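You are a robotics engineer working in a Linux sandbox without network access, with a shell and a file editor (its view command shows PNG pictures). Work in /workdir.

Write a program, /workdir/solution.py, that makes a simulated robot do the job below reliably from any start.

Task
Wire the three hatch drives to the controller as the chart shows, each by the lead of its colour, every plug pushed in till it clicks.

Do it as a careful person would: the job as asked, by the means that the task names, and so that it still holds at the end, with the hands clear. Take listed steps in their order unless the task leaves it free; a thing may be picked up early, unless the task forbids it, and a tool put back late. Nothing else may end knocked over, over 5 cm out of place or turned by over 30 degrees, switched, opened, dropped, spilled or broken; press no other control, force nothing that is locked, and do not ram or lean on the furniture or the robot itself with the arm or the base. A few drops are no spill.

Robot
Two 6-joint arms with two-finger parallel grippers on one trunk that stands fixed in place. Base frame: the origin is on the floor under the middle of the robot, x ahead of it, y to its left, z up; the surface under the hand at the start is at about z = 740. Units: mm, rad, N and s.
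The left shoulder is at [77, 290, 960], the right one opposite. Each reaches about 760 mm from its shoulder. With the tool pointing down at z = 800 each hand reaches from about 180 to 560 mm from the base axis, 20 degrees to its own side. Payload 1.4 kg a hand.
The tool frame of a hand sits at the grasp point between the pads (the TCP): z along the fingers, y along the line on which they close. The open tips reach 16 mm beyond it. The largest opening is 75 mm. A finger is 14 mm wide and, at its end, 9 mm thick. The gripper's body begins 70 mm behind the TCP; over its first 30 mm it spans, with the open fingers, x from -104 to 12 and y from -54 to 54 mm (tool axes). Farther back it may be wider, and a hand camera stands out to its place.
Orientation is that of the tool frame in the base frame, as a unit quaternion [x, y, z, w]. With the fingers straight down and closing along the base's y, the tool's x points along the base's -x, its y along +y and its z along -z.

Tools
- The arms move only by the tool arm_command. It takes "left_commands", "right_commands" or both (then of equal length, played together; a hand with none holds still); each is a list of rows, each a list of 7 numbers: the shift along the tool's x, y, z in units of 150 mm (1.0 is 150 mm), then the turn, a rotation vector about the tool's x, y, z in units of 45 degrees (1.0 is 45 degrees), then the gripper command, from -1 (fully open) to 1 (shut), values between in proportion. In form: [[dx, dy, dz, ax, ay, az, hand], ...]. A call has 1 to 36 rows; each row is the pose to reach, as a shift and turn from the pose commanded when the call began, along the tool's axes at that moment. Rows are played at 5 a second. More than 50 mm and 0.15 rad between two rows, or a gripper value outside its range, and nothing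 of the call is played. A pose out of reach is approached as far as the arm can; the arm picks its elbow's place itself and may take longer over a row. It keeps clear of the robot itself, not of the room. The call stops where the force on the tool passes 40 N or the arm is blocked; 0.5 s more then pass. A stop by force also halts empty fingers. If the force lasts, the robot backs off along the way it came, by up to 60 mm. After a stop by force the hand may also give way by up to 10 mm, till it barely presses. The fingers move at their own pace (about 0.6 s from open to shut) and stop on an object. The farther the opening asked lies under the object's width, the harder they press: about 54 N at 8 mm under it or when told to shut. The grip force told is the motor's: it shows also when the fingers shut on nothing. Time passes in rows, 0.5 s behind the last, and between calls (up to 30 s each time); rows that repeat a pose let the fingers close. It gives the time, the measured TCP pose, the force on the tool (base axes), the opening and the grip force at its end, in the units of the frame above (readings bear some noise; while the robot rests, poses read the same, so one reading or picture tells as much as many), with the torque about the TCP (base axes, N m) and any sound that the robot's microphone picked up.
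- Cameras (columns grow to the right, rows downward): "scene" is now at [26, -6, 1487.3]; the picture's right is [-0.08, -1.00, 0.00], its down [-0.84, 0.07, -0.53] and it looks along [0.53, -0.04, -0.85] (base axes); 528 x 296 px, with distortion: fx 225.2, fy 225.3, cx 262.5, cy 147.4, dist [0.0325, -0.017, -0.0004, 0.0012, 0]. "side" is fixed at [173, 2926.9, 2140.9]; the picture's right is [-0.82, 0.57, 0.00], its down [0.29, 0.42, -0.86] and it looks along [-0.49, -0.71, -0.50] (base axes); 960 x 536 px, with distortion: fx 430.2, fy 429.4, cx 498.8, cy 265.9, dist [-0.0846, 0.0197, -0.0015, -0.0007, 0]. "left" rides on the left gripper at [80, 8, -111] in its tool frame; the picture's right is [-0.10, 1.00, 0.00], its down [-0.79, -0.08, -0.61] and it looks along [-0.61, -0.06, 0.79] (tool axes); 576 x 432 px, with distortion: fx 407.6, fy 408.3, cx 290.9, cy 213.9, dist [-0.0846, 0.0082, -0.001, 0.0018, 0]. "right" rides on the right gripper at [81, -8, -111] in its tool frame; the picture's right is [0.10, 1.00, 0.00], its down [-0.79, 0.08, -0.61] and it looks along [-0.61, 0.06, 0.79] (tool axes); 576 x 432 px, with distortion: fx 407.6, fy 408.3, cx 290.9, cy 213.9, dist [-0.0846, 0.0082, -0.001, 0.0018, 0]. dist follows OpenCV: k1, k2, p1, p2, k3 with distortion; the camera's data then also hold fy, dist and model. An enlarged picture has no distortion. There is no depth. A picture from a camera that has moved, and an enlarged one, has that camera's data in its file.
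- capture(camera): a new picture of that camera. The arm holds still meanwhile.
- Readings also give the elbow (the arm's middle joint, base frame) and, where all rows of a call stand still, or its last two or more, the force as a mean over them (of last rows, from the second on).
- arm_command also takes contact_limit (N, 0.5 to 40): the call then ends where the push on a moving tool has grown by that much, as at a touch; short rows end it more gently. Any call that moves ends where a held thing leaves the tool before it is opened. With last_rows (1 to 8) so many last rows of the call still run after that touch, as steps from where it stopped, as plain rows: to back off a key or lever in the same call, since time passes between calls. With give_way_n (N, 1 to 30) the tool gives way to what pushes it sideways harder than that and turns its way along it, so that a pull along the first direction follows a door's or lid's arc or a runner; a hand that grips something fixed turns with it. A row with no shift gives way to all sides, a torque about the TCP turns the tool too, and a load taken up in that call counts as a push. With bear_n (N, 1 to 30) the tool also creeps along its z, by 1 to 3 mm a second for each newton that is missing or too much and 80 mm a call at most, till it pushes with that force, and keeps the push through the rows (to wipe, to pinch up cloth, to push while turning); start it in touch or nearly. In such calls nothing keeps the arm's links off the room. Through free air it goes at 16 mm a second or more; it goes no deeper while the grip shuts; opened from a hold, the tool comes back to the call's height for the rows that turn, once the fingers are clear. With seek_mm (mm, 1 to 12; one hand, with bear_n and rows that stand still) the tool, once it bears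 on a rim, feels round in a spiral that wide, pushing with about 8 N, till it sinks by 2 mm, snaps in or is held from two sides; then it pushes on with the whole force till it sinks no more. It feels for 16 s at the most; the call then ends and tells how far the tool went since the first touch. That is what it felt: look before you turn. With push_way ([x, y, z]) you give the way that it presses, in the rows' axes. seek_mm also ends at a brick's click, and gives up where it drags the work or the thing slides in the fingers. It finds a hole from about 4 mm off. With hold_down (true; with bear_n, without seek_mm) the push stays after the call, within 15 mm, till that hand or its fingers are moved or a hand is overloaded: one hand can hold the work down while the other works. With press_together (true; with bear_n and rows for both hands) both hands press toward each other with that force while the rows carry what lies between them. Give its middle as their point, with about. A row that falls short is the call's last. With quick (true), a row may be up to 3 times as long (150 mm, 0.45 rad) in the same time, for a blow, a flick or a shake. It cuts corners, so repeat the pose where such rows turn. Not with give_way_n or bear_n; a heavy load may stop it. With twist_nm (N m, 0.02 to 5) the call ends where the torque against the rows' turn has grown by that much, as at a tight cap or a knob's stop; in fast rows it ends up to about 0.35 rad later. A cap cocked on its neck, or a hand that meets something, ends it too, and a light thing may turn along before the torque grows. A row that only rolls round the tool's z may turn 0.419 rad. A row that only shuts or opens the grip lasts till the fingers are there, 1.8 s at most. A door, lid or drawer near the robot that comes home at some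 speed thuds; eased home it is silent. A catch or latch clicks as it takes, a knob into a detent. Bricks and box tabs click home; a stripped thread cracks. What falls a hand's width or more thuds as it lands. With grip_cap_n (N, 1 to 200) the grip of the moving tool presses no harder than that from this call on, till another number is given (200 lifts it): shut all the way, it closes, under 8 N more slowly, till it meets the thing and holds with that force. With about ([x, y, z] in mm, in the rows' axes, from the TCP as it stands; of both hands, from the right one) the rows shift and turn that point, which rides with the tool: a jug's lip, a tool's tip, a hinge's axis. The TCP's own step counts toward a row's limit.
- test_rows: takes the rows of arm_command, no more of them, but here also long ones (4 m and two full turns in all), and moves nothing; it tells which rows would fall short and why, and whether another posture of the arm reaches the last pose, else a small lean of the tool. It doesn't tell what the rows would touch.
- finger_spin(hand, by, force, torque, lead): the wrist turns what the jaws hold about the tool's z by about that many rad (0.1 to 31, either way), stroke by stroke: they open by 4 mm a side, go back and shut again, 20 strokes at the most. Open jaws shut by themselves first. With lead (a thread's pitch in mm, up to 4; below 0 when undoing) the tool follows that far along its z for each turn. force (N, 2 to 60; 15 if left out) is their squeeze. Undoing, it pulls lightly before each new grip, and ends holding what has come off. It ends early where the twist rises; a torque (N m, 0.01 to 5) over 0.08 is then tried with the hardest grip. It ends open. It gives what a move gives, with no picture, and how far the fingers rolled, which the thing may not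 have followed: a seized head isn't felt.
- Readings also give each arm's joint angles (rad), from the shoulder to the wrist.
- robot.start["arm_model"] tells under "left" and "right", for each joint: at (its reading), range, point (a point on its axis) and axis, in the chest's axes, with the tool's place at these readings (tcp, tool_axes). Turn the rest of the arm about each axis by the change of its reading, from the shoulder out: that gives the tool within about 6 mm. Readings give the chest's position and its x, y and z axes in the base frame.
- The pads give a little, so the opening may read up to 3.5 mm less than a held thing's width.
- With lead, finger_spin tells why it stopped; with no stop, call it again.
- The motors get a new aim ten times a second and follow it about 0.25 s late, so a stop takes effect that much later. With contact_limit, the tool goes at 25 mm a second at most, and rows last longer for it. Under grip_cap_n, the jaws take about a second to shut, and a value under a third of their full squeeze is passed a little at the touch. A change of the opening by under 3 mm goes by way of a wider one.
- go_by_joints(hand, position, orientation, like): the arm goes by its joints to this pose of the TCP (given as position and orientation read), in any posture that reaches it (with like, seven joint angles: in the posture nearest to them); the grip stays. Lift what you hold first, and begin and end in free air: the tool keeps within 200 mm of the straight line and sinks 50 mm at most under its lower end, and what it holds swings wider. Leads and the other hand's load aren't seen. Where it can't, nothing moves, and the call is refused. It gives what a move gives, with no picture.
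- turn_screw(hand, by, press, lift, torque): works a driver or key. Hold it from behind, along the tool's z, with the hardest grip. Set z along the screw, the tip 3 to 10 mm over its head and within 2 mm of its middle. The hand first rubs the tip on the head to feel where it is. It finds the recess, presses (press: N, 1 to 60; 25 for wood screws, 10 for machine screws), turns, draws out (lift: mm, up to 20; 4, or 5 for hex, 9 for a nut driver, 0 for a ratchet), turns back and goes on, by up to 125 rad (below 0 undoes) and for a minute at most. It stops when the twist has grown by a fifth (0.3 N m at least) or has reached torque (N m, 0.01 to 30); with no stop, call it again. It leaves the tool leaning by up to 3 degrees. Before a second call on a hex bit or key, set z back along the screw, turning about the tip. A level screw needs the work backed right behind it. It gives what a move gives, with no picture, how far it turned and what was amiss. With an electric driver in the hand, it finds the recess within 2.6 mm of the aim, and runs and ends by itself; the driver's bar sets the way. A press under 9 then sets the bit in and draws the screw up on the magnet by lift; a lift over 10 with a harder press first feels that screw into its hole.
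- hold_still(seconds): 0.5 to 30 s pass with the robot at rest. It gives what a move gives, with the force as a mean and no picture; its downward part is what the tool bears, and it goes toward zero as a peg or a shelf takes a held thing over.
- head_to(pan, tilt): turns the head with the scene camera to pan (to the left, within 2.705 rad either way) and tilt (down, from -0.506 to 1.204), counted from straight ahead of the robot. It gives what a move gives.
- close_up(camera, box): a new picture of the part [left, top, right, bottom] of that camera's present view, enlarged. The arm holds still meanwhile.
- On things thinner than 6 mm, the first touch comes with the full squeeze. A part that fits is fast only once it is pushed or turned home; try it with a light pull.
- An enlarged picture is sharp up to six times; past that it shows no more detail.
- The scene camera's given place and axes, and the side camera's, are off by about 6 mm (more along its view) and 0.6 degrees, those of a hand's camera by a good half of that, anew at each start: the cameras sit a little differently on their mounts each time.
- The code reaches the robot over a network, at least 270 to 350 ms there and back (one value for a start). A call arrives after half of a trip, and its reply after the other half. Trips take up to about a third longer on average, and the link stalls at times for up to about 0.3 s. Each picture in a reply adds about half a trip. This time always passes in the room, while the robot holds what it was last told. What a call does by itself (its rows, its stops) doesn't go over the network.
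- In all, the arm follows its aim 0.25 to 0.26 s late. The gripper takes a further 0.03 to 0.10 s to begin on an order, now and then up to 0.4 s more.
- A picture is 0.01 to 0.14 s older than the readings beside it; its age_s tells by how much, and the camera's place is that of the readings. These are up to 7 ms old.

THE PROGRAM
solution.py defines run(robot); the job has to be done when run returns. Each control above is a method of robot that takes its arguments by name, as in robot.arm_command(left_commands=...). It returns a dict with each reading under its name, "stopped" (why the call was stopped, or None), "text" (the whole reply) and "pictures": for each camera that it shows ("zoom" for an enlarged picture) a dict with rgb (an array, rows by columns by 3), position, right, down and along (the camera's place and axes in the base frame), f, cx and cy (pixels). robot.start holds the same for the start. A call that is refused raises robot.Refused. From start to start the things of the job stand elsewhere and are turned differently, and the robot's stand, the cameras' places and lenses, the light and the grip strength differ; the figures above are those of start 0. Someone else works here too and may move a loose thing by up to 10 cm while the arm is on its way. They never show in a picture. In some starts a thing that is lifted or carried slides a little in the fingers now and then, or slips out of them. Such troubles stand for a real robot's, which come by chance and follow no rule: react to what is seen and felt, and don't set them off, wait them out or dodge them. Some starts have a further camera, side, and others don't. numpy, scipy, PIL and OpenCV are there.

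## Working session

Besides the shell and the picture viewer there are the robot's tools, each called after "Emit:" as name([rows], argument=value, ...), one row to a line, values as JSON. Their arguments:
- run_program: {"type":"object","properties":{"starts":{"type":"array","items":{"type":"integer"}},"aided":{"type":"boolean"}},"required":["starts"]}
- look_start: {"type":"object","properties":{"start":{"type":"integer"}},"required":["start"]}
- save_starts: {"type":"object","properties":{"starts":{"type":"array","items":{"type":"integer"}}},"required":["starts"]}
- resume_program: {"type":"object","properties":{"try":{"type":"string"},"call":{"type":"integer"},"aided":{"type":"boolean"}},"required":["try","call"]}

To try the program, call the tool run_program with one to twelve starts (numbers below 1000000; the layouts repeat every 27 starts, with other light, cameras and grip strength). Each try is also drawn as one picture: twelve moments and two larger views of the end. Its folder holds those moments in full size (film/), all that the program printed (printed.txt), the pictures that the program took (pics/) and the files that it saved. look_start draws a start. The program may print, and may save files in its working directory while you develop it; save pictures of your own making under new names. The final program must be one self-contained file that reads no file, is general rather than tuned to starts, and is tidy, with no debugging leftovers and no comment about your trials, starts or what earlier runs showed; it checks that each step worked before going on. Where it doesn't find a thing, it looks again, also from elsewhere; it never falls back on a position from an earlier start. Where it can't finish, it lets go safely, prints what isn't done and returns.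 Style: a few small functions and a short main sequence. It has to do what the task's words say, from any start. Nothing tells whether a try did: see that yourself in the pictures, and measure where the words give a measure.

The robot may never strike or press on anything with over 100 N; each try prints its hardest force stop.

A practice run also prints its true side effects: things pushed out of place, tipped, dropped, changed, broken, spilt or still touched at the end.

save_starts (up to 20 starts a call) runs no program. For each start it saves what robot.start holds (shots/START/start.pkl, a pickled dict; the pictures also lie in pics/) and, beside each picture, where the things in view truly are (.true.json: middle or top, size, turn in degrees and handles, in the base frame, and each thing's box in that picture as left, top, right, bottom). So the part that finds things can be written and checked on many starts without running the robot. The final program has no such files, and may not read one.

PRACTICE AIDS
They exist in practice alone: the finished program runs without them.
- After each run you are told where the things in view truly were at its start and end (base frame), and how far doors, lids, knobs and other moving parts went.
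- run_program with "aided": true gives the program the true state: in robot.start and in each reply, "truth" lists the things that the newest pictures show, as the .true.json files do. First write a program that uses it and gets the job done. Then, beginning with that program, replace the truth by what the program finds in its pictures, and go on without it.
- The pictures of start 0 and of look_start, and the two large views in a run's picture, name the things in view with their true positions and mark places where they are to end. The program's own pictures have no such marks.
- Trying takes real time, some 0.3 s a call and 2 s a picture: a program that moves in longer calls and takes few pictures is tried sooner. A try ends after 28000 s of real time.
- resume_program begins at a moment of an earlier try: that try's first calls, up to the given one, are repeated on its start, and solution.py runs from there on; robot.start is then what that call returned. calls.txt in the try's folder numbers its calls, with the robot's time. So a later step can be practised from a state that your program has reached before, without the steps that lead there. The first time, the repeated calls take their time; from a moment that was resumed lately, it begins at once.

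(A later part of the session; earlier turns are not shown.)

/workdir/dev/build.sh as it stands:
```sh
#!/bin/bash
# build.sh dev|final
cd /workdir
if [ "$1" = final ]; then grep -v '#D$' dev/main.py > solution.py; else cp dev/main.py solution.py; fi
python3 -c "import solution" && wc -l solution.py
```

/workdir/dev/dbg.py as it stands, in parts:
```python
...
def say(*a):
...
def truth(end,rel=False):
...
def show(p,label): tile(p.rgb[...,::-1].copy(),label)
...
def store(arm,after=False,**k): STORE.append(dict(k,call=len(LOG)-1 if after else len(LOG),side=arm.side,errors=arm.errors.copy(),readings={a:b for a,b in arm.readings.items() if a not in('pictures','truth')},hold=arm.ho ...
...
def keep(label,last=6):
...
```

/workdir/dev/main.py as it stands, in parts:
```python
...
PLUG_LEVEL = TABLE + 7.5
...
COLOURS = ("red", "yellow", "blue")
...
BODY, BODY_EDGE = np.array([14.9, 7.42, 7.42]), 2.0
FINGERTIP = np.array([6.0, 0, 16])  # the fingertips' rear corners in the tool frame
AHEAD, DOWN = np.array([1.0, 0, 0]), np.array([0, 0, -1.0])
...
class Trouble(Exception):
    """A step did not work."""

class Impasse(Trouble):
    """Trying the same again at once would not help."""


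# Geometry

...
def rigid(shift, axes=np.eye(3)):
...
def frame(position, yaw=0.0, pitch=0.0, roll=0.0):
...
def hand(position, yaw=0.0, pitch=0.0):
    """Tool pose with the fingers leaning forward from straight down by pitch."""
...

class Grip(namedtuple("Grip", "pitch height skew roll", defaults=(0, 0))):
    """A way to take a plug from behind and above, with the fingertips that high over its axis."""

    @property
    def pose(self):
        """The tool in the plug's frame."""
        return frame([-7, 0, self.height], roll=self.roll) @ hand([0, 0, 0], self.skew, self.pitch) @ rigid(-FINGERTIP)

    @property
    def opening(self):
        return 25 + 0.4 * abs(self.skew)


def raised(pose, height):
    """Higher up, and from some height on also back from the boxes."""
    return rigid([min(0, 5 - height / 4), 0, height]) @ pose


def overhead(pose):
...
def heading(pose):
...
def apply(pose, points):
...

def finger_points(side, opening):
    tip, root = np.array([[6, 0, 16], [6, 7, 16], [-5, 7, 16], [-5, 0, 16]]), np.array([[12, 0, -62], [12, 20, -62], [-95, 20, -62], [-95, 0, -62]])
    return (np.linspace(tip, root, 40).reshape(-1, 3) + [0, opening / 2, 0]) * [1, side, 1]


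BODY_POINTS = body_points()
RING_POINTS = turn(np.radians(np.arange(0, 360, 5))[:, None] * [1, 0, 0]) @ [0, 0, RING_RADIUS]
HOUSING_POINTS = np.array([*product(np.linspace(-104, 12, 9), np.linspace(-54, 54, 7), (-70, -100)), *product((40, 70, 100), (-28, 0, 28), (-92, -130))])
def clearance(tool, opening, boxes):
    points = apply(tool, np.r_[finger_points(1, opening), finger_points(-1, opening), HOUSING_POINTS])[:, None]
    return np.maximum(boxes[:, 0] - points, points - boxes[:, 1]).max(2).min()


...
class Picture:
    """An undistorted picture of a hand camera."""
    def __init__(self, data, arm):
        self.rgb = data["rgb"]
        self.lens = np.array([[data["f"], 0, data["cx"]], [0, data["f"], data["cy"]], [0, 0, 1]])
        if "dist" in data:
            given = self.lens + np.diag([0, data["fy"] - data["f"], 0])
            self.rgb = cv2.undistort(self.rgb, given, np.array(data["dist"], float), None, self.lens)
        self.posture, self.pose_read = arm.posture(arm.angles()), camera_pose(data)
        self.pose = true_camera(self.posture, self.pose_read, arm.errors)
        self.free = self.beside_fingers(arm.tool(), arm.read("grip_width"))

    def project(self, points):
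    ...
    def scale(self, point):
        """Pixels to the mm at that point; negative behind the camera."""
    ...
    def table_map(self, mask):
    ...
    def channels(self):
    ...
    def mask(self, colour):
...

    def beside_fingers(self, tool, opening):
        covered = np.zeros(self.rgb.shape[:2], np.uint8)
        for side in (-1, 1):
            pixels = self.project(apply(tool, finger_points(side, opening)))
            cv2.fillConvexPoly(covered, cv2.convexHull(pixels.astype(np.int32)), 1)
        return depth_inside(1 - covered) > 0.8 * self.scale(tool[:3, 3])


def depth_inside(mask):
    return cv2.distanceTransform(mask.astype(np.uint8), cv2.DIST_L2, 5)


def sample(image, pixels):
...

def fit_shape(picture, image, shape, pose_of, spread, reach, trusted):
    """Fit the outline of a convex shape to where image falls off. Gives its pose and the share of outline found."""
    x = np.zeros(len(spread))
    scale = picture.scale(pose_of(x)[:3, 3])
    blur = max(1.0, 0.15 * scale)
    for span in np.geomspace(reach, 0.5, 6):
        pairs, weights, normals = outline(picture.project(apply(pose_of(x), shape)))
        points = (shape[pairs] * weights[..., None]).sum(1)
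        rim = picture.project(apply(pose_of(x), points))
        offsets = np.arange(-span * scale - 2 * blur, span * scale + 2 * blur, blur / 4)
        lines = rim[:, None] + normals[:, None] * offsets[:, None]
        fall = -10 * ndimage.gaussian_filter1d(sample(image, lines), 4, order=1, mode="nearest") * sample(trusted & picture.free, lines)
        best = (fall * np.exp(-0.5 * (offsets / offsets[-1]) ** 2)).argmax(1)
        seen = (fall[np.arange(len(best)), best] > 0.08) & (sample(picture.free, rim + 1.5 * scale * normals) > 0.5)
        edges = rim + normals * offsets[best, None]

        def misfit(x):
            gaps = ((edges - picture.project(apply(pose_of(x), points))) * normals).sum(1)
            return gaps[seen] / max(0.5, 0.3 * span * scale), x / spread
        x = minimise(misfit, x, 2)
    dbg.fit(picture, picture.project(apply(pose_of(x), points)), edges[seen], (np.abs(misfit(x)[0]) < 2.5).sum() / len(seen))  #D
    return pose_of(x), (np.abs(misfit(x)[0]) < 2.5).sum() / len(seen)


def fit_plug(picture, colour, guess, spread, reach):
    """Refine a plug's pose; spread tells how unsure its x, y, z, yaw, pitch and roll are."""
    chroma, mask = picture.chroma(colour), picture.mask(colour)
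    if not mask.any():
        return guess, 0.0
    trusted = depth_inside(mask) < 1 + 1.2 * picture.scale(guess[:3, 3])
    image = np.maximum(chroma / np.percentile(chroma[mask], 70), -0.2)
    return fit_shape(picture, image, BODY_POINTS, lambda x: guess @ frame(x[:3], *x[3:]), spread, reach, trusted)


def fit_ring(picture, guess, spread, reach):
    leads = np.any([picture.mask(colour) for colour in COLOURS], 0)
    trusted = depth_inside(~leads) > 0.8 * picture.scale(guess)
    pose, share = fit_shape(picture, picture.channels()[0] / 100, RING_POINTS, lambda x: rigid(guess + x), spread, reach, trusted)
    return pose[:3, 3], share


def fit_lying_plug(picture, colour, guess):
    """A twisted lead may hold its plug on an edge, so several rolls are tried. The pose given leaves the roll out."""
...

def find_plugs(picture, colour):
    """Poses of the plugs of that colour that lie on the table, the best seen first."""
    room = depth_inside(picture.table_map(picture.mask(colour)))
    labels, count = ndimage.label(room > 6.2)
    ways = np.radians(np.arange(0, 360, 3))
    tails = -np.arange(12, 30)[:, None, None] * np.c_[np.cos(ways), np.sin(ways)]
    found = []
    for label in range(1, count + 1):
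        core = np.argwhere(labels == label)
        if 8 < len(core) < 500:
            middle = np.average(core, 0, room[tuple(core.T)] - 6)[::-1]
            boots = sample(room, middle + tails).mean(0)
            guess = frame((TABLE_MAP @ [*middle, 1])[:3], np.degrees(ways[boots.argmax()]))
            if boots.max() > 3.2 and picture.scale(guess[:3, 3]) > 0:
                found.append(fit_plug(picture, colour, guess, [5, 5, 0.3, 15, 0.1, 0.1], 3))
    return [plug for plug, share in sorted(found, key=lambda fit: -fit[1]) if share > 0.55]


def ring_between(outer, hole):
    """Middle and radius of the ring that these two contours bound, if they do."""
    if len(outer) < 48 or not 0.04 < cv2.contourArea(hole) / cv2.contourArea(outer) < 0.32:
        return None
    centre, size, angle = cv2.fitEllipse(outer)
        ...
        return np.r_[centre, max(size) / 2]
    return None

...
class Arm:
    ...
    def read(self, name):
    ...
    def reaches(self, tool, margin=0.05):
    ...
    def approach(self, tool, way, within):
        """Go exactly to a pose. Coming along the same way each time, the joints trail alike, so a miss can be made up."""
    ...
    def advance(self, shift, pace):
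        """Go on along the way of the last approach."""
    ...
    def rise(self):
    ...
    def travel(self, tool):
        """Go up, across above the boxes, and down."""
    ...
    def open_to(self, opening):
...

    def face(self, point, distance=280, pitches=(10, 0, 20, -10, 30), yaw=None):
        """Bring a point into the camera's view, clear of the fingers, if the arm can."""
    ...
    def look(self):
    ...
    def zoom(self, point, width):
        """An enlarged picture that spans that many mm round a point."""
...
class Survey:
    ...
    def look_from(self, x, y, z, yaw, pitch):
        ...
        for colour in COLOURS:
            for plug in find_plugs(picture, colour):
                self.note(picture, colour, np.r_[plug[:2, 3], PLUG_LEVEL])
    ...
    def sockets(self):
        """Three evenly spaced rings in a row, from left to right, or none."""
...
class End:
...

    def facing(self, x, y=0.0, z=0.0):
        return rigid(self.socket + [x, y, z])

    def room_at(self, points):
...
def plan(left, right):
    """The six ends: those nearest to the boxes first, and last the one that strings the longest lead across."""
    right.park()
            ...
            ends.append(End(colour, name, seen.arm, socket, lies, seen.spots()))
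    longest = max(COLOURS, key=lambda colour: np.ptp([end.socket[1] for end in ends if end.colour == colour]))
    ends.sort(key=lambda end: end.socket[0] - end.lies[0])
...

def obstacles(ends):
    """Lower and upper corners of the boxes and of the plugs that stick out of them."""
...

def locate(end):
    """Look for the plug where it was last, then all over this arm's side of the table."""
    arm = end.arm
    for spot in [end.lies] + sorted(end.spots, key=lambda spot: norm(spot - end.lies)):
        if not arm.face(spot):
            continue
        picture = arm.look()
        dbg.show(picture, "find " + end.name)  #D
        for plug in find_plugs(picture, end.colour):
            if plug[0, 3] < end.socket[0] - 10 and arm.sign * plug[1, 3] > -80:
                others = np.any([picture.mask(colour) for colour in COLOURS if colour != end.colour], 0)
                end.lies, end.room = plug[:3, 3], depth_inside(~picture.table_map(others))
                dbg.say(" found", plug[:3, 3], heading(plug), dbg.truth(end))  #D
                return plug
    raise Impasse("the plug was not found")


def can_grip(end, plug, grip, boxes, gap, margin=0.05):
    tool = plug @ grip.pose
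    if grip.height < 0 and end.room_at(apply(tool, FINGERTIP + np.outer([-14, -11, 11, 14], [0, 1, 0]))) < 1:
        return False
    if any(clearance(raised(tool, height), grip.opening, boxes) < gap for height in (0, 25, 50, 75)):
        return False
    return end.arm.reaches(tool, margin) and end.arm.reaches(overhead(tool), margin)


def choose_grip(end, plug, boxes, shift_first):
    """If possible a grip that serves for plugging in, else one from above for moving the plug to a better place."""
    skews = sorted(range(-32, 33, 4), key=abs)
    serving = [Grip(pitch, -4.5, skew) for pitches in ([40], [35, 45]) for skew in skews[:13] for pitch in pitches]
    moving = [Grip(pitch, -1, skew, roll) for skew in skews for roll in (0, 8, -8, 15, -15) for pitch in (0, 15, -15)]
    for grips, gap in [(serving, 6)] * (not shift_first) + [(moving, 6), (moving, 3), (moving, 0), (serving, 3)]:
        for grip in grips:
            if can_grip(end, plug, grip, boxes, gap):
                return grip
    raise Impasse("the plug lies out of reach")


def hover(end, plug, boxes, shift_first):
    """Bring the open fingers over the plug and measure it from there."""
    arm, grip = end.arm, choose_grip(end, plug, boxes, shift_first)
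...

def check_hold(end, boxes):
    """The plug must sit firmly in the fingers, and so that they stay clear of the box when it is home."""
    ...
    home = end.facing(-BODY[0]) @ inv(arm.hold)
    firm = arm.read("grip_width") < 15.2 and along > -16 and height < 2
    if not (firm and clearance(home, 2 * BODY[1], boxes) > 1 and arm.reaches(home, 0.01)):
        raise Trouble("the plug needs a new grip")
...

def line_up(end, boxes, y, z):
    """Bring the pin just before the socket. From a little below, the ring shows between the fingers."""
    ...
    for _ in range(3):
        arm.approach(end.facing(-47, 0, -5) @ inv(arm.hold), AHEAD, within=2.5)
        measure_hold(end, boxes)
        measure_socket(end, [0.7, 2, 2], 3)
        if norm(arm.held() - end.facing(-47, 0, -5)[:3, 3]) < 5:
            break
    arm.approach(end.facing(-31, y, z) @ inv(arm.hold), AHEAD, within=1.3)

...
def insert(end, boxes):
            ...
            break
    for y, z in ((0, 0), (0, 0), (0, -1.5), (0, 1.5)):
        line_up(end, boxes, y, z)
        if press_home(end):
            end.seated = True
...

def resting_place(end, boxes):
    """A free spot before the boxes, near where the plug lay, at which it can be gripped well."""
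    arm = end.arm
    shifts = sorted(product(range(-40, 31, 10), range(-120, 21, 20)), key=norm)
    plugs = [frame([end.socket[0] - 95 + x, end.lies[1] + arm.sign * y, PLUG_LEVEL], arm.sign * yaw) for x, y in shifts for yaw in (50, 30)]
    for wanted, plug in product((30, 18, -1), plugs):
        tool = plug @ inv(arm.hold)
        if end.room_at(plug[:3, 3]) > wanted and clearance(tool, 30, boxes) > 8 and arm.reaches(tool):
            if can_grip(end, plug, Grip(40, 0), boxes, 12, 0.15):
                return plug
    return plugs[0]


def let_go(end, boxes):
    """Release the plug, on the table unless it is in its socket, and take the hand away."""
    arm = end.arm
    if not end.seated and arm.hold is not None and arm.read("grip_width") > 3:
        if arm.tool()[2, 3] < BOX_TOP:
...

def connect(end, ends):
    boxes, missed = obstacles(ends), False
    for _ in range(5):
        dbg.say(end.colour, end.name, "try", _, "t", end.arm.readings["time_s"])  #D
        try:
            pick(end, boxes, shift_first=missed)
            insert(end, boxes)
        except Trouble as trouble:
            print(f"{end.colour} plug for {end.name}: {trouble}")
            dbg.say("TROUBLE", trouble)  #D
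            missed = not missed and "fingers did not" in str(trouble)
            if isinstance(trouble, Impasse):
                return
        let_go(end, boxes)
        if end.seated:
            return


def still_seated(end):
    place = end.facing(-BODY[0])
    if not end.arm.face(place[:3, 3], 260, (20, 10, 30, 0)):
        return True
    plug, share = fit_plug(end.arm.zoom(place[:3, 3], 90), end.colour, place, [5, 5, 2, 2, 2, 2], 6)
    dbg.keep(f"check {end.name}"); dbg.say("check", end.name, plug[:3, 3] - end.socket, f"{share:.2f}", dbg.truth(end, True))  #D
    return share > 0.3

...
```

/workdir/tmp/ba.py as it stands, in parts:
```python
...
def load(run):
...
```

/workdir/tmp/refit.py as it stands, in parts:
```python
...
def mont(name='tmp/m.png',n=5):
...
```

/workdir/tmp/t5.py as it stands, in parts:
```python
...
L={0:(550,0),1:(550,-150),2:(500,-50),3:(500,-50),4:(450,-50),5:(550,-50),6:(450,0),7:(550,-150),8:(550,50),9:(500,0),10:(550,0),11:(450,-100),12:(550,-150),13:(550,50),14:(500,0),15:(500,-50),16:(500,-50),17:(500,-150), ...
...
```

View /workdir/runs/023_start8/all.png

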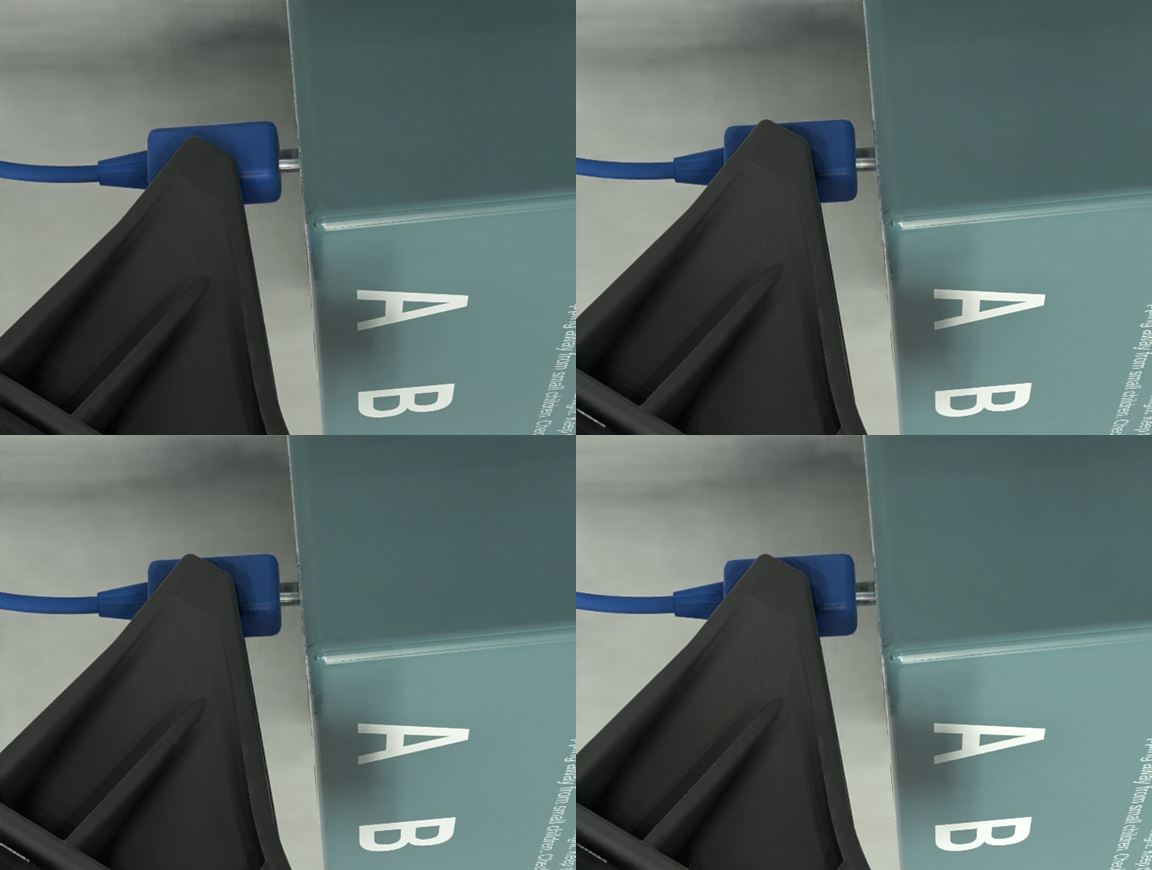

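```bash
cd /workdir && for s in 0 18 23; do echo "== $s"; grep -v '  mv' runs/021_start$s/trace.txt | grep -B7 -E 'TROUBLE the plug (was not|lies out|needs)' | grep -v -E 'before|slid|pressed|snap|roll' | cut -c1-130 | head -60; done
```

```text
== 0
 37 chart [('red', 'B'), ('yellow', 'C'), ('blue', 'A')]
 39  found [ 517.4 -196.3  746.9] -86.7 T[ 517 -192  748] 90
 42  hover (15, -1, 0, 8) [ 518.4 -194.8  743.6] -85.9 tilt [0. 0.] 0.91 T[ 517 -192  748] 90
 44  down [-0.5  0.   0.2] T[ 517 -192  748] 90
 45  width 13.6
 46 TROUBLE the plug needs a new grip
--
 66  ring [ 554.2 -232.3  778.9] 0.42 rel [-47.8   0.8  -6.2] T[ 501 -230  776] 90
 93 TROUBLE the plug was not found
--
171  ring [545.5 379.  780.6] 0.38 rel [-44.3   0.3  -4.5] T[504 380 777] 92
177    ! stopped in row 3 (left hand): the arm was blocked (hand on something outside); the commanded pose is now the measured one
180  hold tip [-3.9 -0.5 -5.1] pitch 37.6 0.39 tilt 0.1
180 TROUBLE the plug needs a new grip
--
222  found [289.6 -94.2 746.9] -80.5 T[286 -93 747] 90
225  hover (-15, -1, 0, 0) [289.8 -96.1 746.9] -79.6 tilt [-1.8  0. ] 0.74 T[286 -93 747] 90
229  down [-0.6 -0.9 -0.6] T[286 -93 747] 90
230  width 13.8
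231 TROUBLE the plug needs a new grip
--
242  hover (40, -4.5, 0, 0) [432.3   5.4 747.8] -31.5 tilt [-5.  0.] 0.93 T[427  10 749] 86
244  down [ 1.4 -0.2  1.8] T[427  10 749] 86
245  width 13.8
248  hold tip [-6.2 -0.1 -2.2] pitch 36.1 0.43 tilt 3.6
249  ring [ 554.6 -169.   778.6] 1.00 rel [-62.5  24.4  56.8] T[ 488 -141  837] 94
253  hold tip [-6.5 -0.  -2.5] pitch 35.9 0.40 tilt 0.2
253 TROUBLE the plug needs a new grip
--
294 check drive 3 [-15.2  -2.1   1. ] 0.91 T[534  91 782] 90
296 check drive 2 [-15.7  -0.1   2.3] 0.91 T[534 235 782] 91
298 check drive 1 [-18.1  -0.8   2.8] 0.91 T[533 378 782] 91
309  found [ 491.5 -234.   746.9] -79.0 T[ 491 -232  747] 90
309 TROUBLE the plug lies out of reach
316 check drive 3 [-15.5  -2.2   1.4] 0.91 T[534  91 782] 90
318 check drive 2 [-15.7  -0.    2.3] 0.91 T[534 235 782] 91
320 check drive 1 [-18.   -0.6   2.5] 0.91 T[533 378 782] 91
327  found [ 491.9 -233.8  746.9] -79.1 T[ 491 -232  747] 90
327 TROUBLE the plug lies out of reach
== 18
436  ring [549.6 134.8 781.8] 0.14 rel [-43.3   2.2  -2.4] T[505 138 779] 91
466 TROUBLE the plug was not found
473 check drive 3 [-16.5  -1.5  -0.4] 0.91 T[533  -9 782] 90
475 check drive 2 [-16.8  -0.1   0.3] 0.92 T[532 136 782] 89
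477 check drive 1 [-20.1  -0.    2.2] 0.91 T[532 280 781] 93
496 TROUBLE the plug was not found
503 check drive 3 [-16.3  -1.8  -0.8] 0.91 T[533  -9 782] 90
505 check drive 2 [-16.9  -0.4   0.3] 0.92 T[532 136 782] 89
507 check drive 1 [-19.   -0.2   1.2] 0.91 T[532 280 781] 93
526 TROUBLE the plug was not found
== 23
 17 left sockets [444.7 281.7 782.  446.2 134.  782.  447.6 -13.7 782. ] fit 0.3 [ 0.2  0.2 -0.7 -0.3] 8 25 mount [ 0.2 -0.7  5.4 
 34 right sockets [ 447.2 -202.1  782.   447.1 -267.8  782.   446.6 -333.7  782. ] fit 0.3 [ 0.4  0.4  0.5 -0.6] 8 32 mount [ 5.5 
 37 chart [('red', 'B'), ('yellow', 'C'), ('blue', 'A')]
 38 blue drive 3 try 0 t 51.5
 40  found [415.7 269.6 747.4] 74.2 T[420 268 747] 90
 40 TROUBLE the plug lies out of reach
 43  found [ 410.1 -273.9  747.2] -89.3 T[ 413 -272  747] 90
 46  hover (0, -1, 0, 8) [ 410.9 -276.7  746.7] -90.1 tilt [0.5 0. ] 0.90 T[ 413 -272  747] 90
 48  down [-1.3  0.2  0.1] T[ 413 -272  747] 90
 49  width 13.5
 50 TROUBLE the plug needs a new grip
--
331 check drive 2 [-15.9  -1.    0.6] 0.91 T[432 135 782] 90
333 check drive 1 [-15.7  -0.9   2. ] 0.91 T[434 279 782] 91
333 blue drive 3 try 0 t 688.5
335  found [419.7 262.8 747.3] 73.9 T[425 263 747] 90
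335 TROUBLE the plug lies out of reach
345 check drive 2 [-15.7  -1.3   0.5] 0.91 T[432 135 782] 90
347 check drive 1 [-15.7  -1.1   1.8] 0.91 T[434 279 782] 91
347 blue drive 3 try 0 t 717.3
349  found [419.8 262.8 747.2] 74.3 T[425 263 747] 90
349 TROUBLE the plug lies out of reach
```

View /workdir/runs/021_start0/dbg0.jpg

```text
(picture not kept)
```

View /workdir/runs/021_start18/film.png

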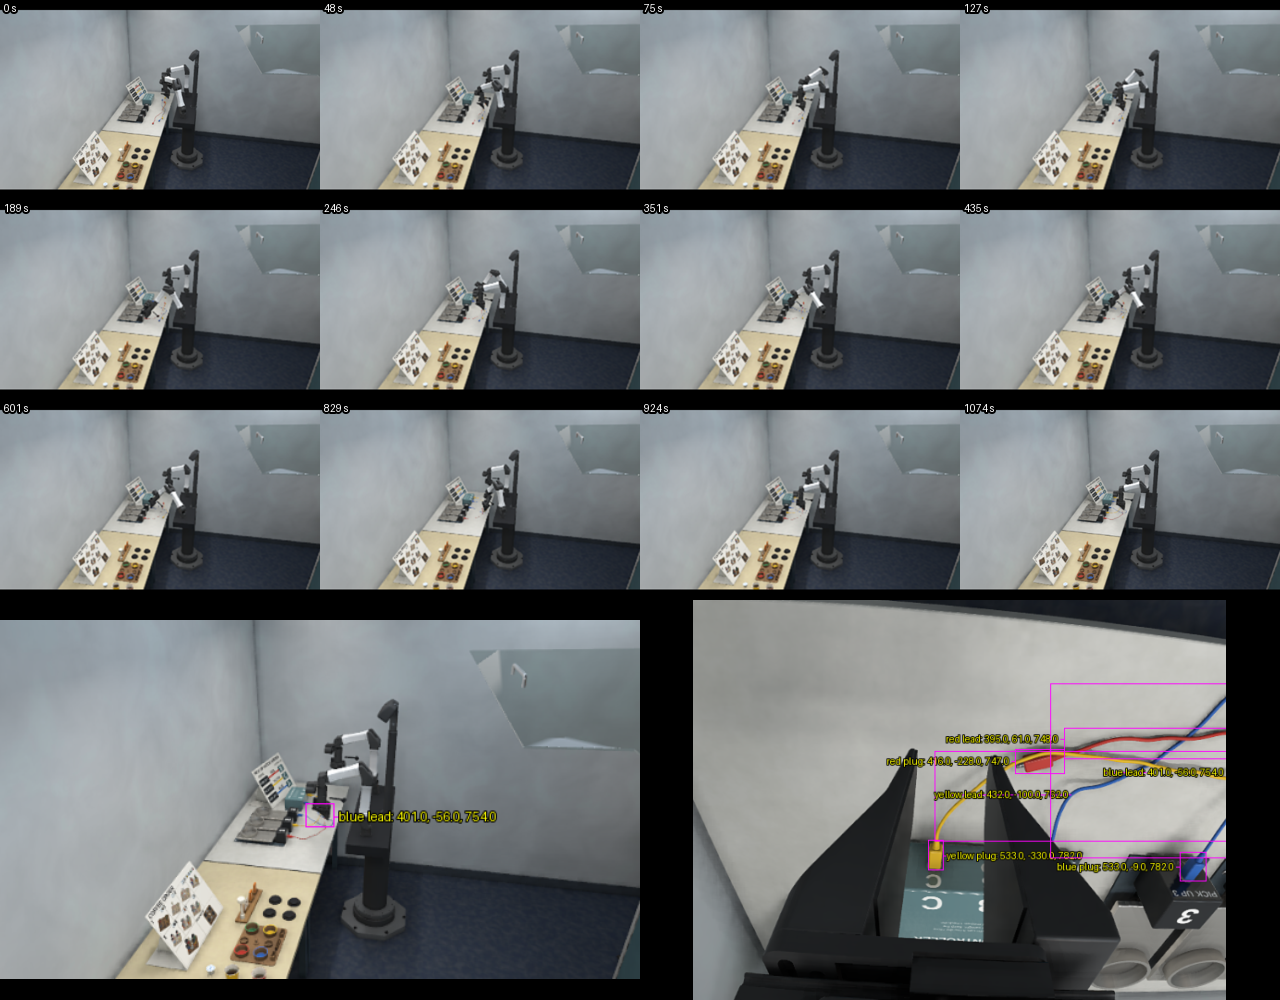

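```bash
cd /workdir && cat > tmp/grips.py <<'EOF'
import sys,re,glob,numpy as np
np.set_printoptions(precision=1,suppress=True,linewidth=220,sign=' ',floatmode='fixed')
vec=lambda t:np.array(t.replace(',',' ').split(),float)
R=[]
for f in sorted(glob.glob(f'runs/{sys.argv[1]}_start*/trace.txt')):
    s=int(re.search(r'start(\d+)',f)[1]); g=None
    for l in open(f):
        m=re.search(r'(\d+) (red|yellow|blue) (drive \d|controller \w) try (\d)',l)
        if m: name=m[2][0]+m[3][-1]+'.'+m[4]
        m=re.search(r'roll (\S+) \[',l)
        if m: roll=float(m[1])
        m=re.search(r'(\d+)  hover \((.*?)\) \[(.*?)\] (\S+) tilt \[(.*?)\] (\S+)',l)
        if m: g=dict(call=int(m[1]),grip=vec(m[2]),z=vec(m[3])[2],tilt=vec(m[5])[0],roll=roll)
        m=re.search(r'  down \[(.*?)\]',l)
        if m and g and 'put' not in l: g['down']=vec(m[1])
        m=re.search(r'hold tip \[(.*?)\] pitch (\S+) (\S+)',l)
        if m and g and 'down' in g:
            R.append((s,g['call'],name,g,np.r_[vec(m[1])[[0,2]],float(m[2])-g['grip'][0]])); g=None
H=np.array([r[4] for r in R]); print(len(R),H.mean(0),H.std(0)); 
c=H[:,0]-0.85*H[:,2]; print(np.percentile(c,[0,5,25,50,75,95,100]))
for r,x in zip(R,c):
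    if abs(x-np.median(c))>3.5: print(r[0],r[1],r[2],r[3]['grip'],'z',r[3]['z'],'tilt',r[3]['tilt'],'roll',r[3]['roll'],'down',r[3]['down'],'hold',r[4])
EOF
python3 tmp/grips.py 021; cat tmp/feas2.py | head -50
```

```text
108 [-6.5 -4.7 -0.5] [ 2.6  1.0  1.3]
[-23.7  -9.0  -7.1  -6.1  -4.8  -2.8  -0.5]
1 295 bA.0 [40.0 -4.5  0.0  0.0] z 745.5 tilt 0.5 roll -1.3 down [-0.4  0.7 -0.9] hold [-11.0  -5.8  -0.6]
10 189 b3.0 [40.0 -4.5  0.0  0.0] z 748.2 tilt 0.7 roll 1.1 down [ 0.2  2.2  0.2] hold [-2.8 -5.2 -1.2]
10 413 r1.1 [40.0 -4.5  0.0  0.0] z 747.7 tilt -1.0 roll 1.0 down [-0.1 -0.1 -0.8] hold [-10.5  -5.0  -0.9]
12 174 rB.0 [40.0 -4.5 16.0  0.0] z 746.8 tilt -0.1 roll -0.2 down [ 0.8 -0.9  2.7] hold [-2.8 -2.5 -2.4]
14 165 b3.1 [40.0 -4.5  0.0  0.0] z 749.4 tilt -0.0 roll -19.6 down [-2.5  0.3 -0.1] hold [-10.5  -5.0  -0.6]
23 231 r1.0 [ 40.0  -4.5 -12.0   0.0] z 747.6 tilt -0.1 roll 1.0 down [ 2.7  1.8  1.5] hold [-1.0 -3.0  1.0]
4 245 rB.2 [40.0 -4.5  0.0  0.0] z 750.8 tilt -10.8 roll -7.8 down [ 0.3 -0.7 -0.4] hold [-22.0  -2.3   2.0]
8 403 rB.0 [40.0 -4.5 20.0  0.0] z 748.0 tilt 0.1 roll -0.2 down [ 1.1 -0.7  1.0] hold [-3.0 -4.3 -3.0]
import sys,pickle,glob,time; sys.path.insert(0,'dev'); sys.path.insert(0,'tmp')
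from main import *
from t5 import L,R,P
log=pickle.load(open('runs/019_start0/log.pkl','rb')); rob=R(); rob.start=log[0][2]
A={s:Arm(rob,s) for s in('left','right')}
for s in range(27):
    f,y0=L[s]; ends=[]; out=[]
    for side,ys in(('left',(385,237.5,90)),('right',(-166,-232,-100))):
        A[side].errors=P[s]['errors'][side]
        for c,y in zip(COLOURS,ys): ends.append(End(c,side,A[side],np.array([f,y0+y,782.]),np.array(P[s]['plugs'][c,side][:3]),[],np.full((1300,580),99.)))
    boxes=obstacles(ends)
    for e in ends:
        p=frame([*e.lies[:2],747.5],np.nan_to_num(P[s]['plugs'][e.colour,e.name][3],nan=90.*e.arm.sign)); t=time.time()
        try:
            g=choose_grip(e,p,boxes,False); txt=str(tuple(g))
            if g.height>-2:
                e.arm.hold=inv(Grip(g.pitch,g.height).pose); r=resting_place(e,boxes); txt+='->%d,%d,%d'%(r[0,3]-f,r[1,3]-e.lies[1],heading(r))
            elif g==Grip(40,-4.5): txt='.'
        except Trouble: txt='NONE'
        e.arm.hold=inv(Grip(40,-4.5).pose); ok=[e.arm.reaches(e.facing(*q)@inv(e.arm.hold),0.01) for q in((-15,0,0),(-52,0,-5),(-55,-22*e.arm.sign,60))]
        out.append(f'{e.colour[0]}{e.name[0]} {txt}'+('' if all(ok) else str(ok))+(' %.1fs'%(time.time()-t) if time.time()-t>1.5 else ''))
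    print(s,' | '.join(out))
```

```bash
cd /workdir && cp dev/main.py dev/main_021.py && python3 - <<'EOF'
import re
s=open('dev/main.py').read()
def rep(a,b,n=1):
    global s
    assert s.count(a)==n,(s.count(a),a)
    s=s.replace(a,b)
def between(a,b,new):
    global s
    i=s.index(a); j=s.index(b,i); s=s[:i]+new+s[j:]

rep('''class Impasse(Trouble):
    """Trying the same again at once would not help."""


''','')
between('class Grip(','def raised','''class Grip(namedtuple("Grip", "back height pitch skew roll", defaults=(0, 0))):
    """A way to take a plug or its lead, with the fingertips that far behind the plug's middle and that high over it."""

    @property
    def pose(self):
        """The tool in the plug's frame."""
        return frame([-self.back, 0, self.height], roll=self.roll) @ hand([0, 0, 0], self.skew, self.pitch) @ rigid(-FINGERTIP)

    @property
    def hold(self):
        """The closing fingers turn the plug square to them."""
        return inv(self._replace(skew=0, roll=0).pose)

    @property
    def opening(self):
        return (25 if self.back < BODY[0] else 20) + 0.4 * abs(self.skew)


''')
between('def finger_points','BODY_POINTS =','''def finger_points(side, opening, bulge=0):
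    tip = np.array([[6, 0, 16], [6, 7, 16], [-5, 7, 16], [-5, 0, 16]])
    root = np.array([[12, 0, -62], [12, 20, -62], [-95, 20, bulge - 62], [-95, 0, bulge - 62]])
    return (np.linspace(tip, root, 40).reshape(-1, 3) + [0, opening / 2, 0]) * [1, side, 1]


''')
rep('''    points = apply(tool, np.r_[finger_points(1, opening), finger_points(-1, opening), HOUSING_POINTS])[:, None]
''','''    """How far the hand stays from the boxes. The fingers' front edges touch sooner than they seem to."""
    points = apply(tool, np.r_[finger_points(1, opening, 28), finger_points(-1, opening, 28), HOUSING_POINTS])[:, None]
''')
rep('''        self.free = self.beside_fingers(arm.tool(), arm.read("grip_width"))
''','''        self.fingers = self.finger_mask(arm.tool(), arm.read("grip_width"))
''')
between('    def beside_fingers','def depth_inside','''    def leads(self, but=None):
        return np.any([self.mask(colour) for colour in COLOURS if colour != but], 0)

    def finger_mask(self, tool, opening):
        covered = np.zeros(self.rgb.shape[:2], np.uint8)
        for side in (-1, 1):
            pixels = self.project(apply(tool, finger_points(side, opening)))
            cv2.fillConvexPoly(covered, cv2.convexHull(pixels.astype(np.int32)), 1)
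        return covered > 0


''')
rep('''def fit_shape(picture, image, shape, pose_of, spread, reach, trusted):''','''def fit_shape(picture, image, shape, pose_of, spread, reach, leads, trusted=True):''')
rep('''    blur = max(1.0, 0.15 * scale)
''','''    blur, free = max(1.0, 0.15 * scale), depth_inside(~(picture.fingers | leads)) > 0.8 * scale
''')
rep('sample(trusted & picture.free, lines)','sample(trusted & free, lines)')
rep('sample(picture.free, rim','sample(free, rim')
rep('''lambda x: guess @ frame(x[:3], *x[3:]), spread, reach, trusted)''','''lambda x: guess @ frame(x[:3], *x[3:]), spread, reach, picture.leads(colour), trusted)''')
between('    leads = np.any([picture.mask(colour) for colour in COLOURS], 0)','    return pose[:3, 3], share','''    pose, share = fit_shape(picture, picture.channels()[0] / 100, RING_POINTS, lambda x: rigid(guess + x), spread, reach, picture.leads())
''')
rep('''def find_plugs(picture, colour):
    """Poses of the plugs of that colour that lie on the table, the best seen first."""
    room = depth_inside(picture.table_map(picture.mask(colour)))
''','''def find_plugs(picture, colour, least_share):
    """Poses of the plugs of that colour that lie on the table, the best seen first. Other leads may cross them."""
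    own = picture.table_map(picture.mask(colour))
    room = depth_inside(own | picture.table_map(ndimage.binary_dilation(picture.leads(colour), iterations=2)) & (depth_inside(~own) < 4.5))
''')
rep('if share > 0.55]','if share > least_share]')
rep('for plug in find_plugs(picture, colour):','for plug in find_plugs(picture, colour, 0.55):')
rep('''def ring_between(''','''def follow_lead(picture, colour, plug):
    """For each 10 mm along the lead behind a plug, the pose that the plug would have if the lead ran straight from there."""
    depth, poses = depth_inside(picture.mask(colour)), {0: plug}
    spot = frame(plug[:3, 3], heading(plug)) @ rigid(-20 * AHEAD)
    for back in range(30, 121, 10):
        steps = [spot @ frame([0, 0, 0], bend) @ rigid(-10 * AHEAD) for bend in sorted(range(-15, 16, 3), key=abs)]
        spot = max(steps, key=lambda step: sample(depth, picture.project(apply(step, np.outer([0, -5, -10], AHEAD) + 3 * DOWN))).sum())
        poses[back] = spot @ rigid(back * AHEAD)
    return poses


def ring_between(''')
rep('pitches=(10, 0, 20, -10, 30)','pitches=(0, -10, 10, 20, 30)')
rep('''    def facing(self, x, y=0.0, z=0.0):
        return rigid(self.socket + [x, y, z])
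''','''    def facing(self, x, y=0.0, z=0.0, tilt=0.0):
        return frame(self.socket, pitch=tilt) @ rigid([x, y, z])
''')
rep('''    """The six ends: those nearest to the boxes first, and last the one that strings the longest lead across."""''',
    '''    """The six ends, from the middle outward, so that the leads already plugged in run away from the next socket."""''')
between('    longest = max(COLOURS','def obstacles','''    middle = (drives.sockets()[-1][1] + controller.sockets()[0][1]) / 2
    return sorted(ends, key=lambda end: abs(end.socket[1] - middle) + end.arm.sign)


''')
between('def locate(end)','def check_hold','''def locate(end):
    """Look for the plug where it was last, then all over this arm's side of the table. Gives what follow_lead gives."""
    arm = end.arm
    arm.opening = 75
    for spot in [end.lies] + sorted(end.spots, key=lambda spot: norm(spot - end.lies)):
        if not arm.face(spot):
            continue
        picture = arm.look()
        dbg.show(picture, "find " + end.name); dbg.store(colour=end.colour, kind="find", arm=arm, after=True, socket=end.socket)  #D
        for plug in find_plugs(picture, end.colour, 0.4):
            if plug[0, 3] < end.socket[0] - 10 and arm.sign * plug[1, 3] > -80:
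                end.lies, end.room = plug[:3, 3], depth_inside(~picture.table_map(picture.leads(end.colour)))
                dbg.say(" found", plug[:3, 3], heading(plug), dbg.truth(end))  #D
                return follow_lead(picture, end.colour, plug)
    return None


def can_grip(end, plug, grip, boxes, gap, room=1, margin=0.05):
    """Whether the hand gets there, that far from the boxes and with the fingertips that far from other leads."""
    tool = plug @ grip.pose
    if end.room_at(apply(tool, FINGERTIP + [*product((0, -8), (-15, -10, 0, 10, 15), [0])])) < room:
        return False
    if any(clearance(raised(tool, height), grip.opening, boxes) < gap for height in (0, 25, 50, 75)):
        return False
    return end.arm.reaches(tool, margin) and end.arm.reaches(overhead(tool), margin)


def plugging_grip(end, plug, boxes):
    """A grip from behind that serves for plugging in, if the plug lies well for one."""
    grips = (PLUGGING._replace(pitch=pitch, skew=skew) for pitch in (40, 44) for skew in sorted(range(-20, 21, 4), key=abs))
    return next((grip for grip in grips if can_grip(end, plug, grip, boxes, 5)), None)


def close_on(arm, plug, grip):
    """Lower the open fingers and shut them. Tells how thick the thing between them is."""
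    target, arm.opening = plug @ grip.pose, grip.opening
    arm.approach(raised(target, 17), DOWN, within=2)
    arm.advance((arm.tool() - target)[2, 3] * DOWN, pace=5)
    dbg.say(" down", (arm.tool() - target)[:3, 3])  #D
    if norm((arm.tool() - target)[:3, 3]) > 8:
        raise Trouble("the fingers did not get down to the table")
    arm.open_to(0)
    dbg.say(" width", arm.read("grip_width"))  #D
    return arm.read("grip_width")


def take_lead(end, lead, boxes, misses):
    """Take a plug that lies badly, or its lead, from above. After a miss a place farther back is preferred."""
    arm = end.arm
    spots = [(0, 7, -2)] + [(back, back, -7) for back in lead if back >= 50]
    ways = list(product((15, 0, 30, -15), (0, 10, -10, 20, -20, 30, -30), (0, 8, -8, 15, -15)))
    options = [(lead[spot], Grip(back, height, *way)) for spot, back, height in spots for way in ways]
    options.sort(key=lambda option: abs(option[1].back - 35 * misses) / 4 + abs(option[1].skew) + 1.5 * abs(option[1].roll))
    for (gap, room), (plug, grip) in product(((6, 5), (3, 1), (3, 0), (-3, 0)), options):
        if can_grip(end, plug, grip, boxes, gap, room):
            dbg.say(" take", tuple(grip), gap, room, (plug @ grip.pose)[:3, 3])  #D
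            arm.opening = grip.opening
            arm.travel(raised(plug @ grip.pose, 30))
            if close_on(arm, plug, grip) < 2:
                raise Trouble("the fingers missed the lead")
            dbg.snap(arm, "took")  #D
            arm.hold = grip.hold
            return arm.rise()
    raise Trouble("the plug lies out of reach")


def pick(end, plug, grip, boxes):
    """Bring the open fingers over the plug, measure it from there, and take it."""
    arm = end.arm
    for _ in range(3):
        above = raised(plug @ grip.pose, 30)
        if norm((above - arm.tool())[:3] * [40, 40, 40, 1]) < 14:
            break
        arm.opening = grip.opening
        arm.travel(above)
        dbg.store(plug=plug, colour=end.colour, kind="hover", arm=arm)  #D
        plug, share = fit_lying_plug(arm.zoom(plug[:3, 3], 75), end.colour, plug)
        dbg.keep(f"hover {end.name}"); dbg.say(" hover", tuple(grip)[2:], plug[:3, 3], heading(plug), "tilt", np.degrees(plug[2, :2]), f"{share:.2f}", dbg.truth(end))  #D
        if share < 0.4:
            raise Trouble("the plug was not where it had been seen")
        if not can_grip(end, plug, grip, boxes, 1, 0, 0.02):
            grip = plugging_grip(end, plug, boxes)
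        if grip is None:
            raise Trouble("the plug lies badly")
    if not 11 < close_on(arm, plug, grip) < 19:
        raise Trouble("the fingers did not close on the plug alone")
    arm.hold = grip.hold
    arm.rise()


''')
rep('''def raised(pose, height):''','''PLUGGING = Grip(11.5, -4.5, 40)


def raised(pose, height):''')
rep('along > -16 and height < 2','along > -18 and height < 2')
rep('clearance(home, 2 * BODY[1], boxes) > 1','clearance(home, 2 * BODY[1], boxes) > -1')
rep('def line_up(end, boxes, y, z):','def line_up(end, boxes, tilt):')
rep('''        arm.approach(end.facing(-47, 0, -5) @ inv(arm.hold), AHEAD, within=2.5)''','''        arm.approach(end.facing(-47, 0, -5, tilt) @ inv(arm.hold), AHEAD, within=2.5)''')
rep('''end.facing(-47, 0, -5)[:3, 3]''','''end.facing(-47, 0, -5, tilt)[:3, 3]''')
rep('end.facing(-31, y, z) @','end.facing(-31, tilt=tilt) @')
rep('''    for y, z in ((0, 0), (0, 0), (0, -1.5), (0, 1.5)):
        line_up(end, boxes, y, z)
''','''    for tilt in (0, 3, 1.5):
        line_up(end, boxes, tilt)
''')
between('def resting_place','def let_go','''def resting_place(end, boxes):
    """A free spot before the plug's own socket at which it can be gripped well."""
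    arm = end.arm
    shifts = sorted(product(range(-50, 21, 10), range(-120, 21, 20)), key=norm)
    plugs = [frame([end.socket[0] - 95 + x, end.socket[1] + arm.sign * (y - 20), PLUG_LEVEL], arm.sign * yaw) for x, y in shifts for yaw in (50, 30)]
    for wanted, plug in product((30, 18, -1), plugs):
        tool = plug @ inv(arm.hold)
        if end.room_at(plug[:3, 3]) > wanted and clearance(tool, 30, boxes) > 8 and arm.reaches(tool):
            if can_grip(end, plug, PLUGGING, boxes, 12, 0, 0.15):
                return plug
    return plugs[0]


''')
rep('arm.read("grip_width") > 3:','arm.read("grip_width") > 2:')
between('def connect','def still_seated','''def connect(end, ends):
    boxes, misses = obstacles(ends), 0
    for _ in range(7):
        dbg.say(end.colour, end.name, "try", _, "t", end.arm.readings["time_s"])  #D
        lead = locate(end)
        if lead is None:
            dbg.say("TROUBLE not found")  #D
            return print(f"{end.colour} plug for {end.name}: not found")
        try:
            grip = plugging_grip(end, lead[0], boxes) if misses < 2 else None
            if grip:
                pick(end, lead[0], grip, boxes)
                insert(end, boxes)
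            else:
                take_lead(end, lead, boxes, misses)
        except Trouble as trouble:
            print(f"{end.colour} plug for {end.name}: {trouble}")
            dbg.say("TROUBLE", trouble)  #D
        misses = misses + 1 if end.arm.hold is None else 0
        let_go(end, boxes)
        if end.seated:
            return


''')
open('dev/main.py','w').write(s)
d=open('dev/dbg.py').read()
if 'def snap' not in d: d+='''def snap(arm,label): show(arm.look(),label)
'''
open('dev/dbg.py','w').write(d)
EOF
bash dev/build.sh dev; cat tmp/refit.py; python3 - <<'EOF'
import sys; sys.path.insert(0,'/workdir/dev')
from main import *
box=np.array([[[0,-47,-50],[120,47,38]]])
for back,p in ((6.5,40),(11.5,40),(11.5,36),(4.3,37),(11.5,44)):
    print(back,p,clearance(rigid([-14.9,0,0])@Grip(back,-4.5,p).pose,14.8,box))
EOF
```

```text
964 solution.py
import sys,pickle,glob,json,time,collections; sys.path.insert(0,'dev'); sys.path.insert(0,'tmp')
import main; from main import *
import dbg
from t5 import L
class R: pass
def items(run,s,kinds):
    d=f'runs/{run}_start{s}'; log=pickle.load(open(d+'/log.pkl','rb')); rob=R(); rob.start=log[0][2]; A={h:Arm(rob,h) for h in('left','right')}
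    zs=sorted(glob.glob(d+'/pics/*_zoom.png'),key=lambda f:int(f.split('/')[-1].split('_')[0])); calls=[i for i,l in enumerate(log) if l[0]=='close_up']
    assert len(zs)==len(calls),(len(zs),len(calls))
    F=dict(zip(calls,zs))
    for it in pickle.load(open(d+'/store.pkl','rb')):
        if it['kind'] in kinds and it['call'] in F:
            a=A[it['side']]; a.errors=it['errors']; a.readings=it['readings']; a.hold=it['hold']; r=log[it['call']][2]
            it['arm']=a; it['truth']=[t for t in r.get('truth',[]) if t['name']==it['colour']+' plug']
            it['pic']=lambda a=a,r=r,it=it:Picture(dict(r['pictures']['zoom'],rgb=cv2.imread(F[it['call']])[...,::-1].copy()),a)
            yield it
def mont(name='tmp/m.png',n=5):
    t=dbg.TILES[:20]; t+=[t[0]*0]*(-len(t)%n); cv2.imwrite(name,np.vstack([np.hstack(t[i:i+n]) for i in range(0,len(t),n)]))
6.5 40 -0.2384035294238771
11.5 40 3.817888280925061
11.5 36 0.7999411852869862
4.3 37 -3.5138055260746626
11.5 44 6.176425885488275
```

```bash
cd /workdir && sed -i 's/abs(end.socket\[1\] - middle) + end.arm.sign)/abs(end.socket[1] - middle))/' dev/main.py && ls runs/021_start0/pics | head -30 | tr '\n' ' ' && cat >> tmp/refit.py <<'EOF'
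def captures(run,s,first=38):
    d=f'runs/{run}_start{s}'; log=pickle.load(open(d+'/log.pkl','rb')); rob=R(); rob.start=log[0][2]; A={h:Arm(rob,h) for h in('left','right')}
    for it in pickle.load(open(d+'/store.pkl','rb')): A[it['side']].errors=it['errors']
    fs=sorted((f for f in glob.glob(d+'/pics/*.png') if f.endswith(('_left.png','_right.png')) and not f.split('/')[-1].startswith('000')),key=lambda f:int(f.split('/')[-1].split('_')[0]))
    calls=[i for i,l in enumerate(log) if l[0]=='capture']; assert len(fs)==len(calls),(len(fs),len(calls)); F=dict(zip(calls,fs))
    for i,(n,k,r) in enumerate(log):
        if n=='arm_command':
            for a in A.values(): a.readings.update(r)
        if n=='capture' and i>=first:
            a=A[k['camera']]
            yield i,a,Picture(dict(r['pictures'][a.side],rgb=cv2.imread(F[i])[...,::-1].copy()),a),r.get('truth',[])
EOF
cat > tmp/r2.py <<'EOF'
import sys; sys.path.insert(0,'tmp')
from refit import *
import collections
C=collections.Counter(); t0=time.time()
for s in map(int,sys.argv[2:]):
  face=L[s%27][0]
  for i,a,p,T in captures(sys.argv[1],s):
    for c in COLOURS:
        dbg.FITS.clear(); F=[f for f in find_plugs(p,c,0.4) if f[0,3]<face-12]
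        ts=[np.array(t['centre']) for t in T if t['name']==c+' plug' and t['centre'][2]<755]
        bad=False
        for f in F:
            d=min([norm((f[:3,3]-t)[:2]) for t in ts]+[99])
            k='ok' if d<12 else 'false'; C[k]+=1
            if k=='false': print(s,i,c,'false',f[:3,3],d); bad=True
        for t in ts:
            px=p.project(t)
            if 40<px[0]<536 and 30<px[1]<400 and not p.fingers[int(px[1]),int(px[0])] and p.scale(t)>1.1 and px[1]<260 and min([norm((f[:3,3]-t)[:2]) for f in F]+[99])>12: C['miss']+=1; print(s,i,c,'miss',t,px); bad=True
        if bad:
            if dbg.FITS: dbg.keep(f'{s} {i} {c}')
            else: dbg.show(p,f'{s} {i} {c}')
print(C,time.time()-t0); mont()
EOF
python3 tmp/r2.py 021 0 18 4 10 12 23
```

```text
000_left.json 000_left.png 000_right.json 000_right.png 000_scene.json 000_scene.png 000_side.json 000_side.png 004_left.json 004_left.png 006_left.json 006_left.png 009_left.json 009_left.png 012_left.json 012_left.png 014_left.json 014_left.png 017_left.json 017_left.png 020_left.json 020_left.png 023_left.json 023_left.png 027_right.json 027_right.png 029_right.json 029_right.png 032_right.json 032_right.png 0 85 blue miss [ 469. -204.  747.] [475.  107.3]
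0 93 yellow false [403.3 324.3 747.6] 12.589296340502631
0 93 blue false [448.5 378.1 747.5] 16.296293419657157
0 216 blue miss [ 491. -230.  747.] [253.3 235. ]
23 299 blue miss [421. 260. 747.] [277.1 189.4]
Counter({'ok': 128, 'miss': 3, 'false': 2}) 55.67424273490906
```

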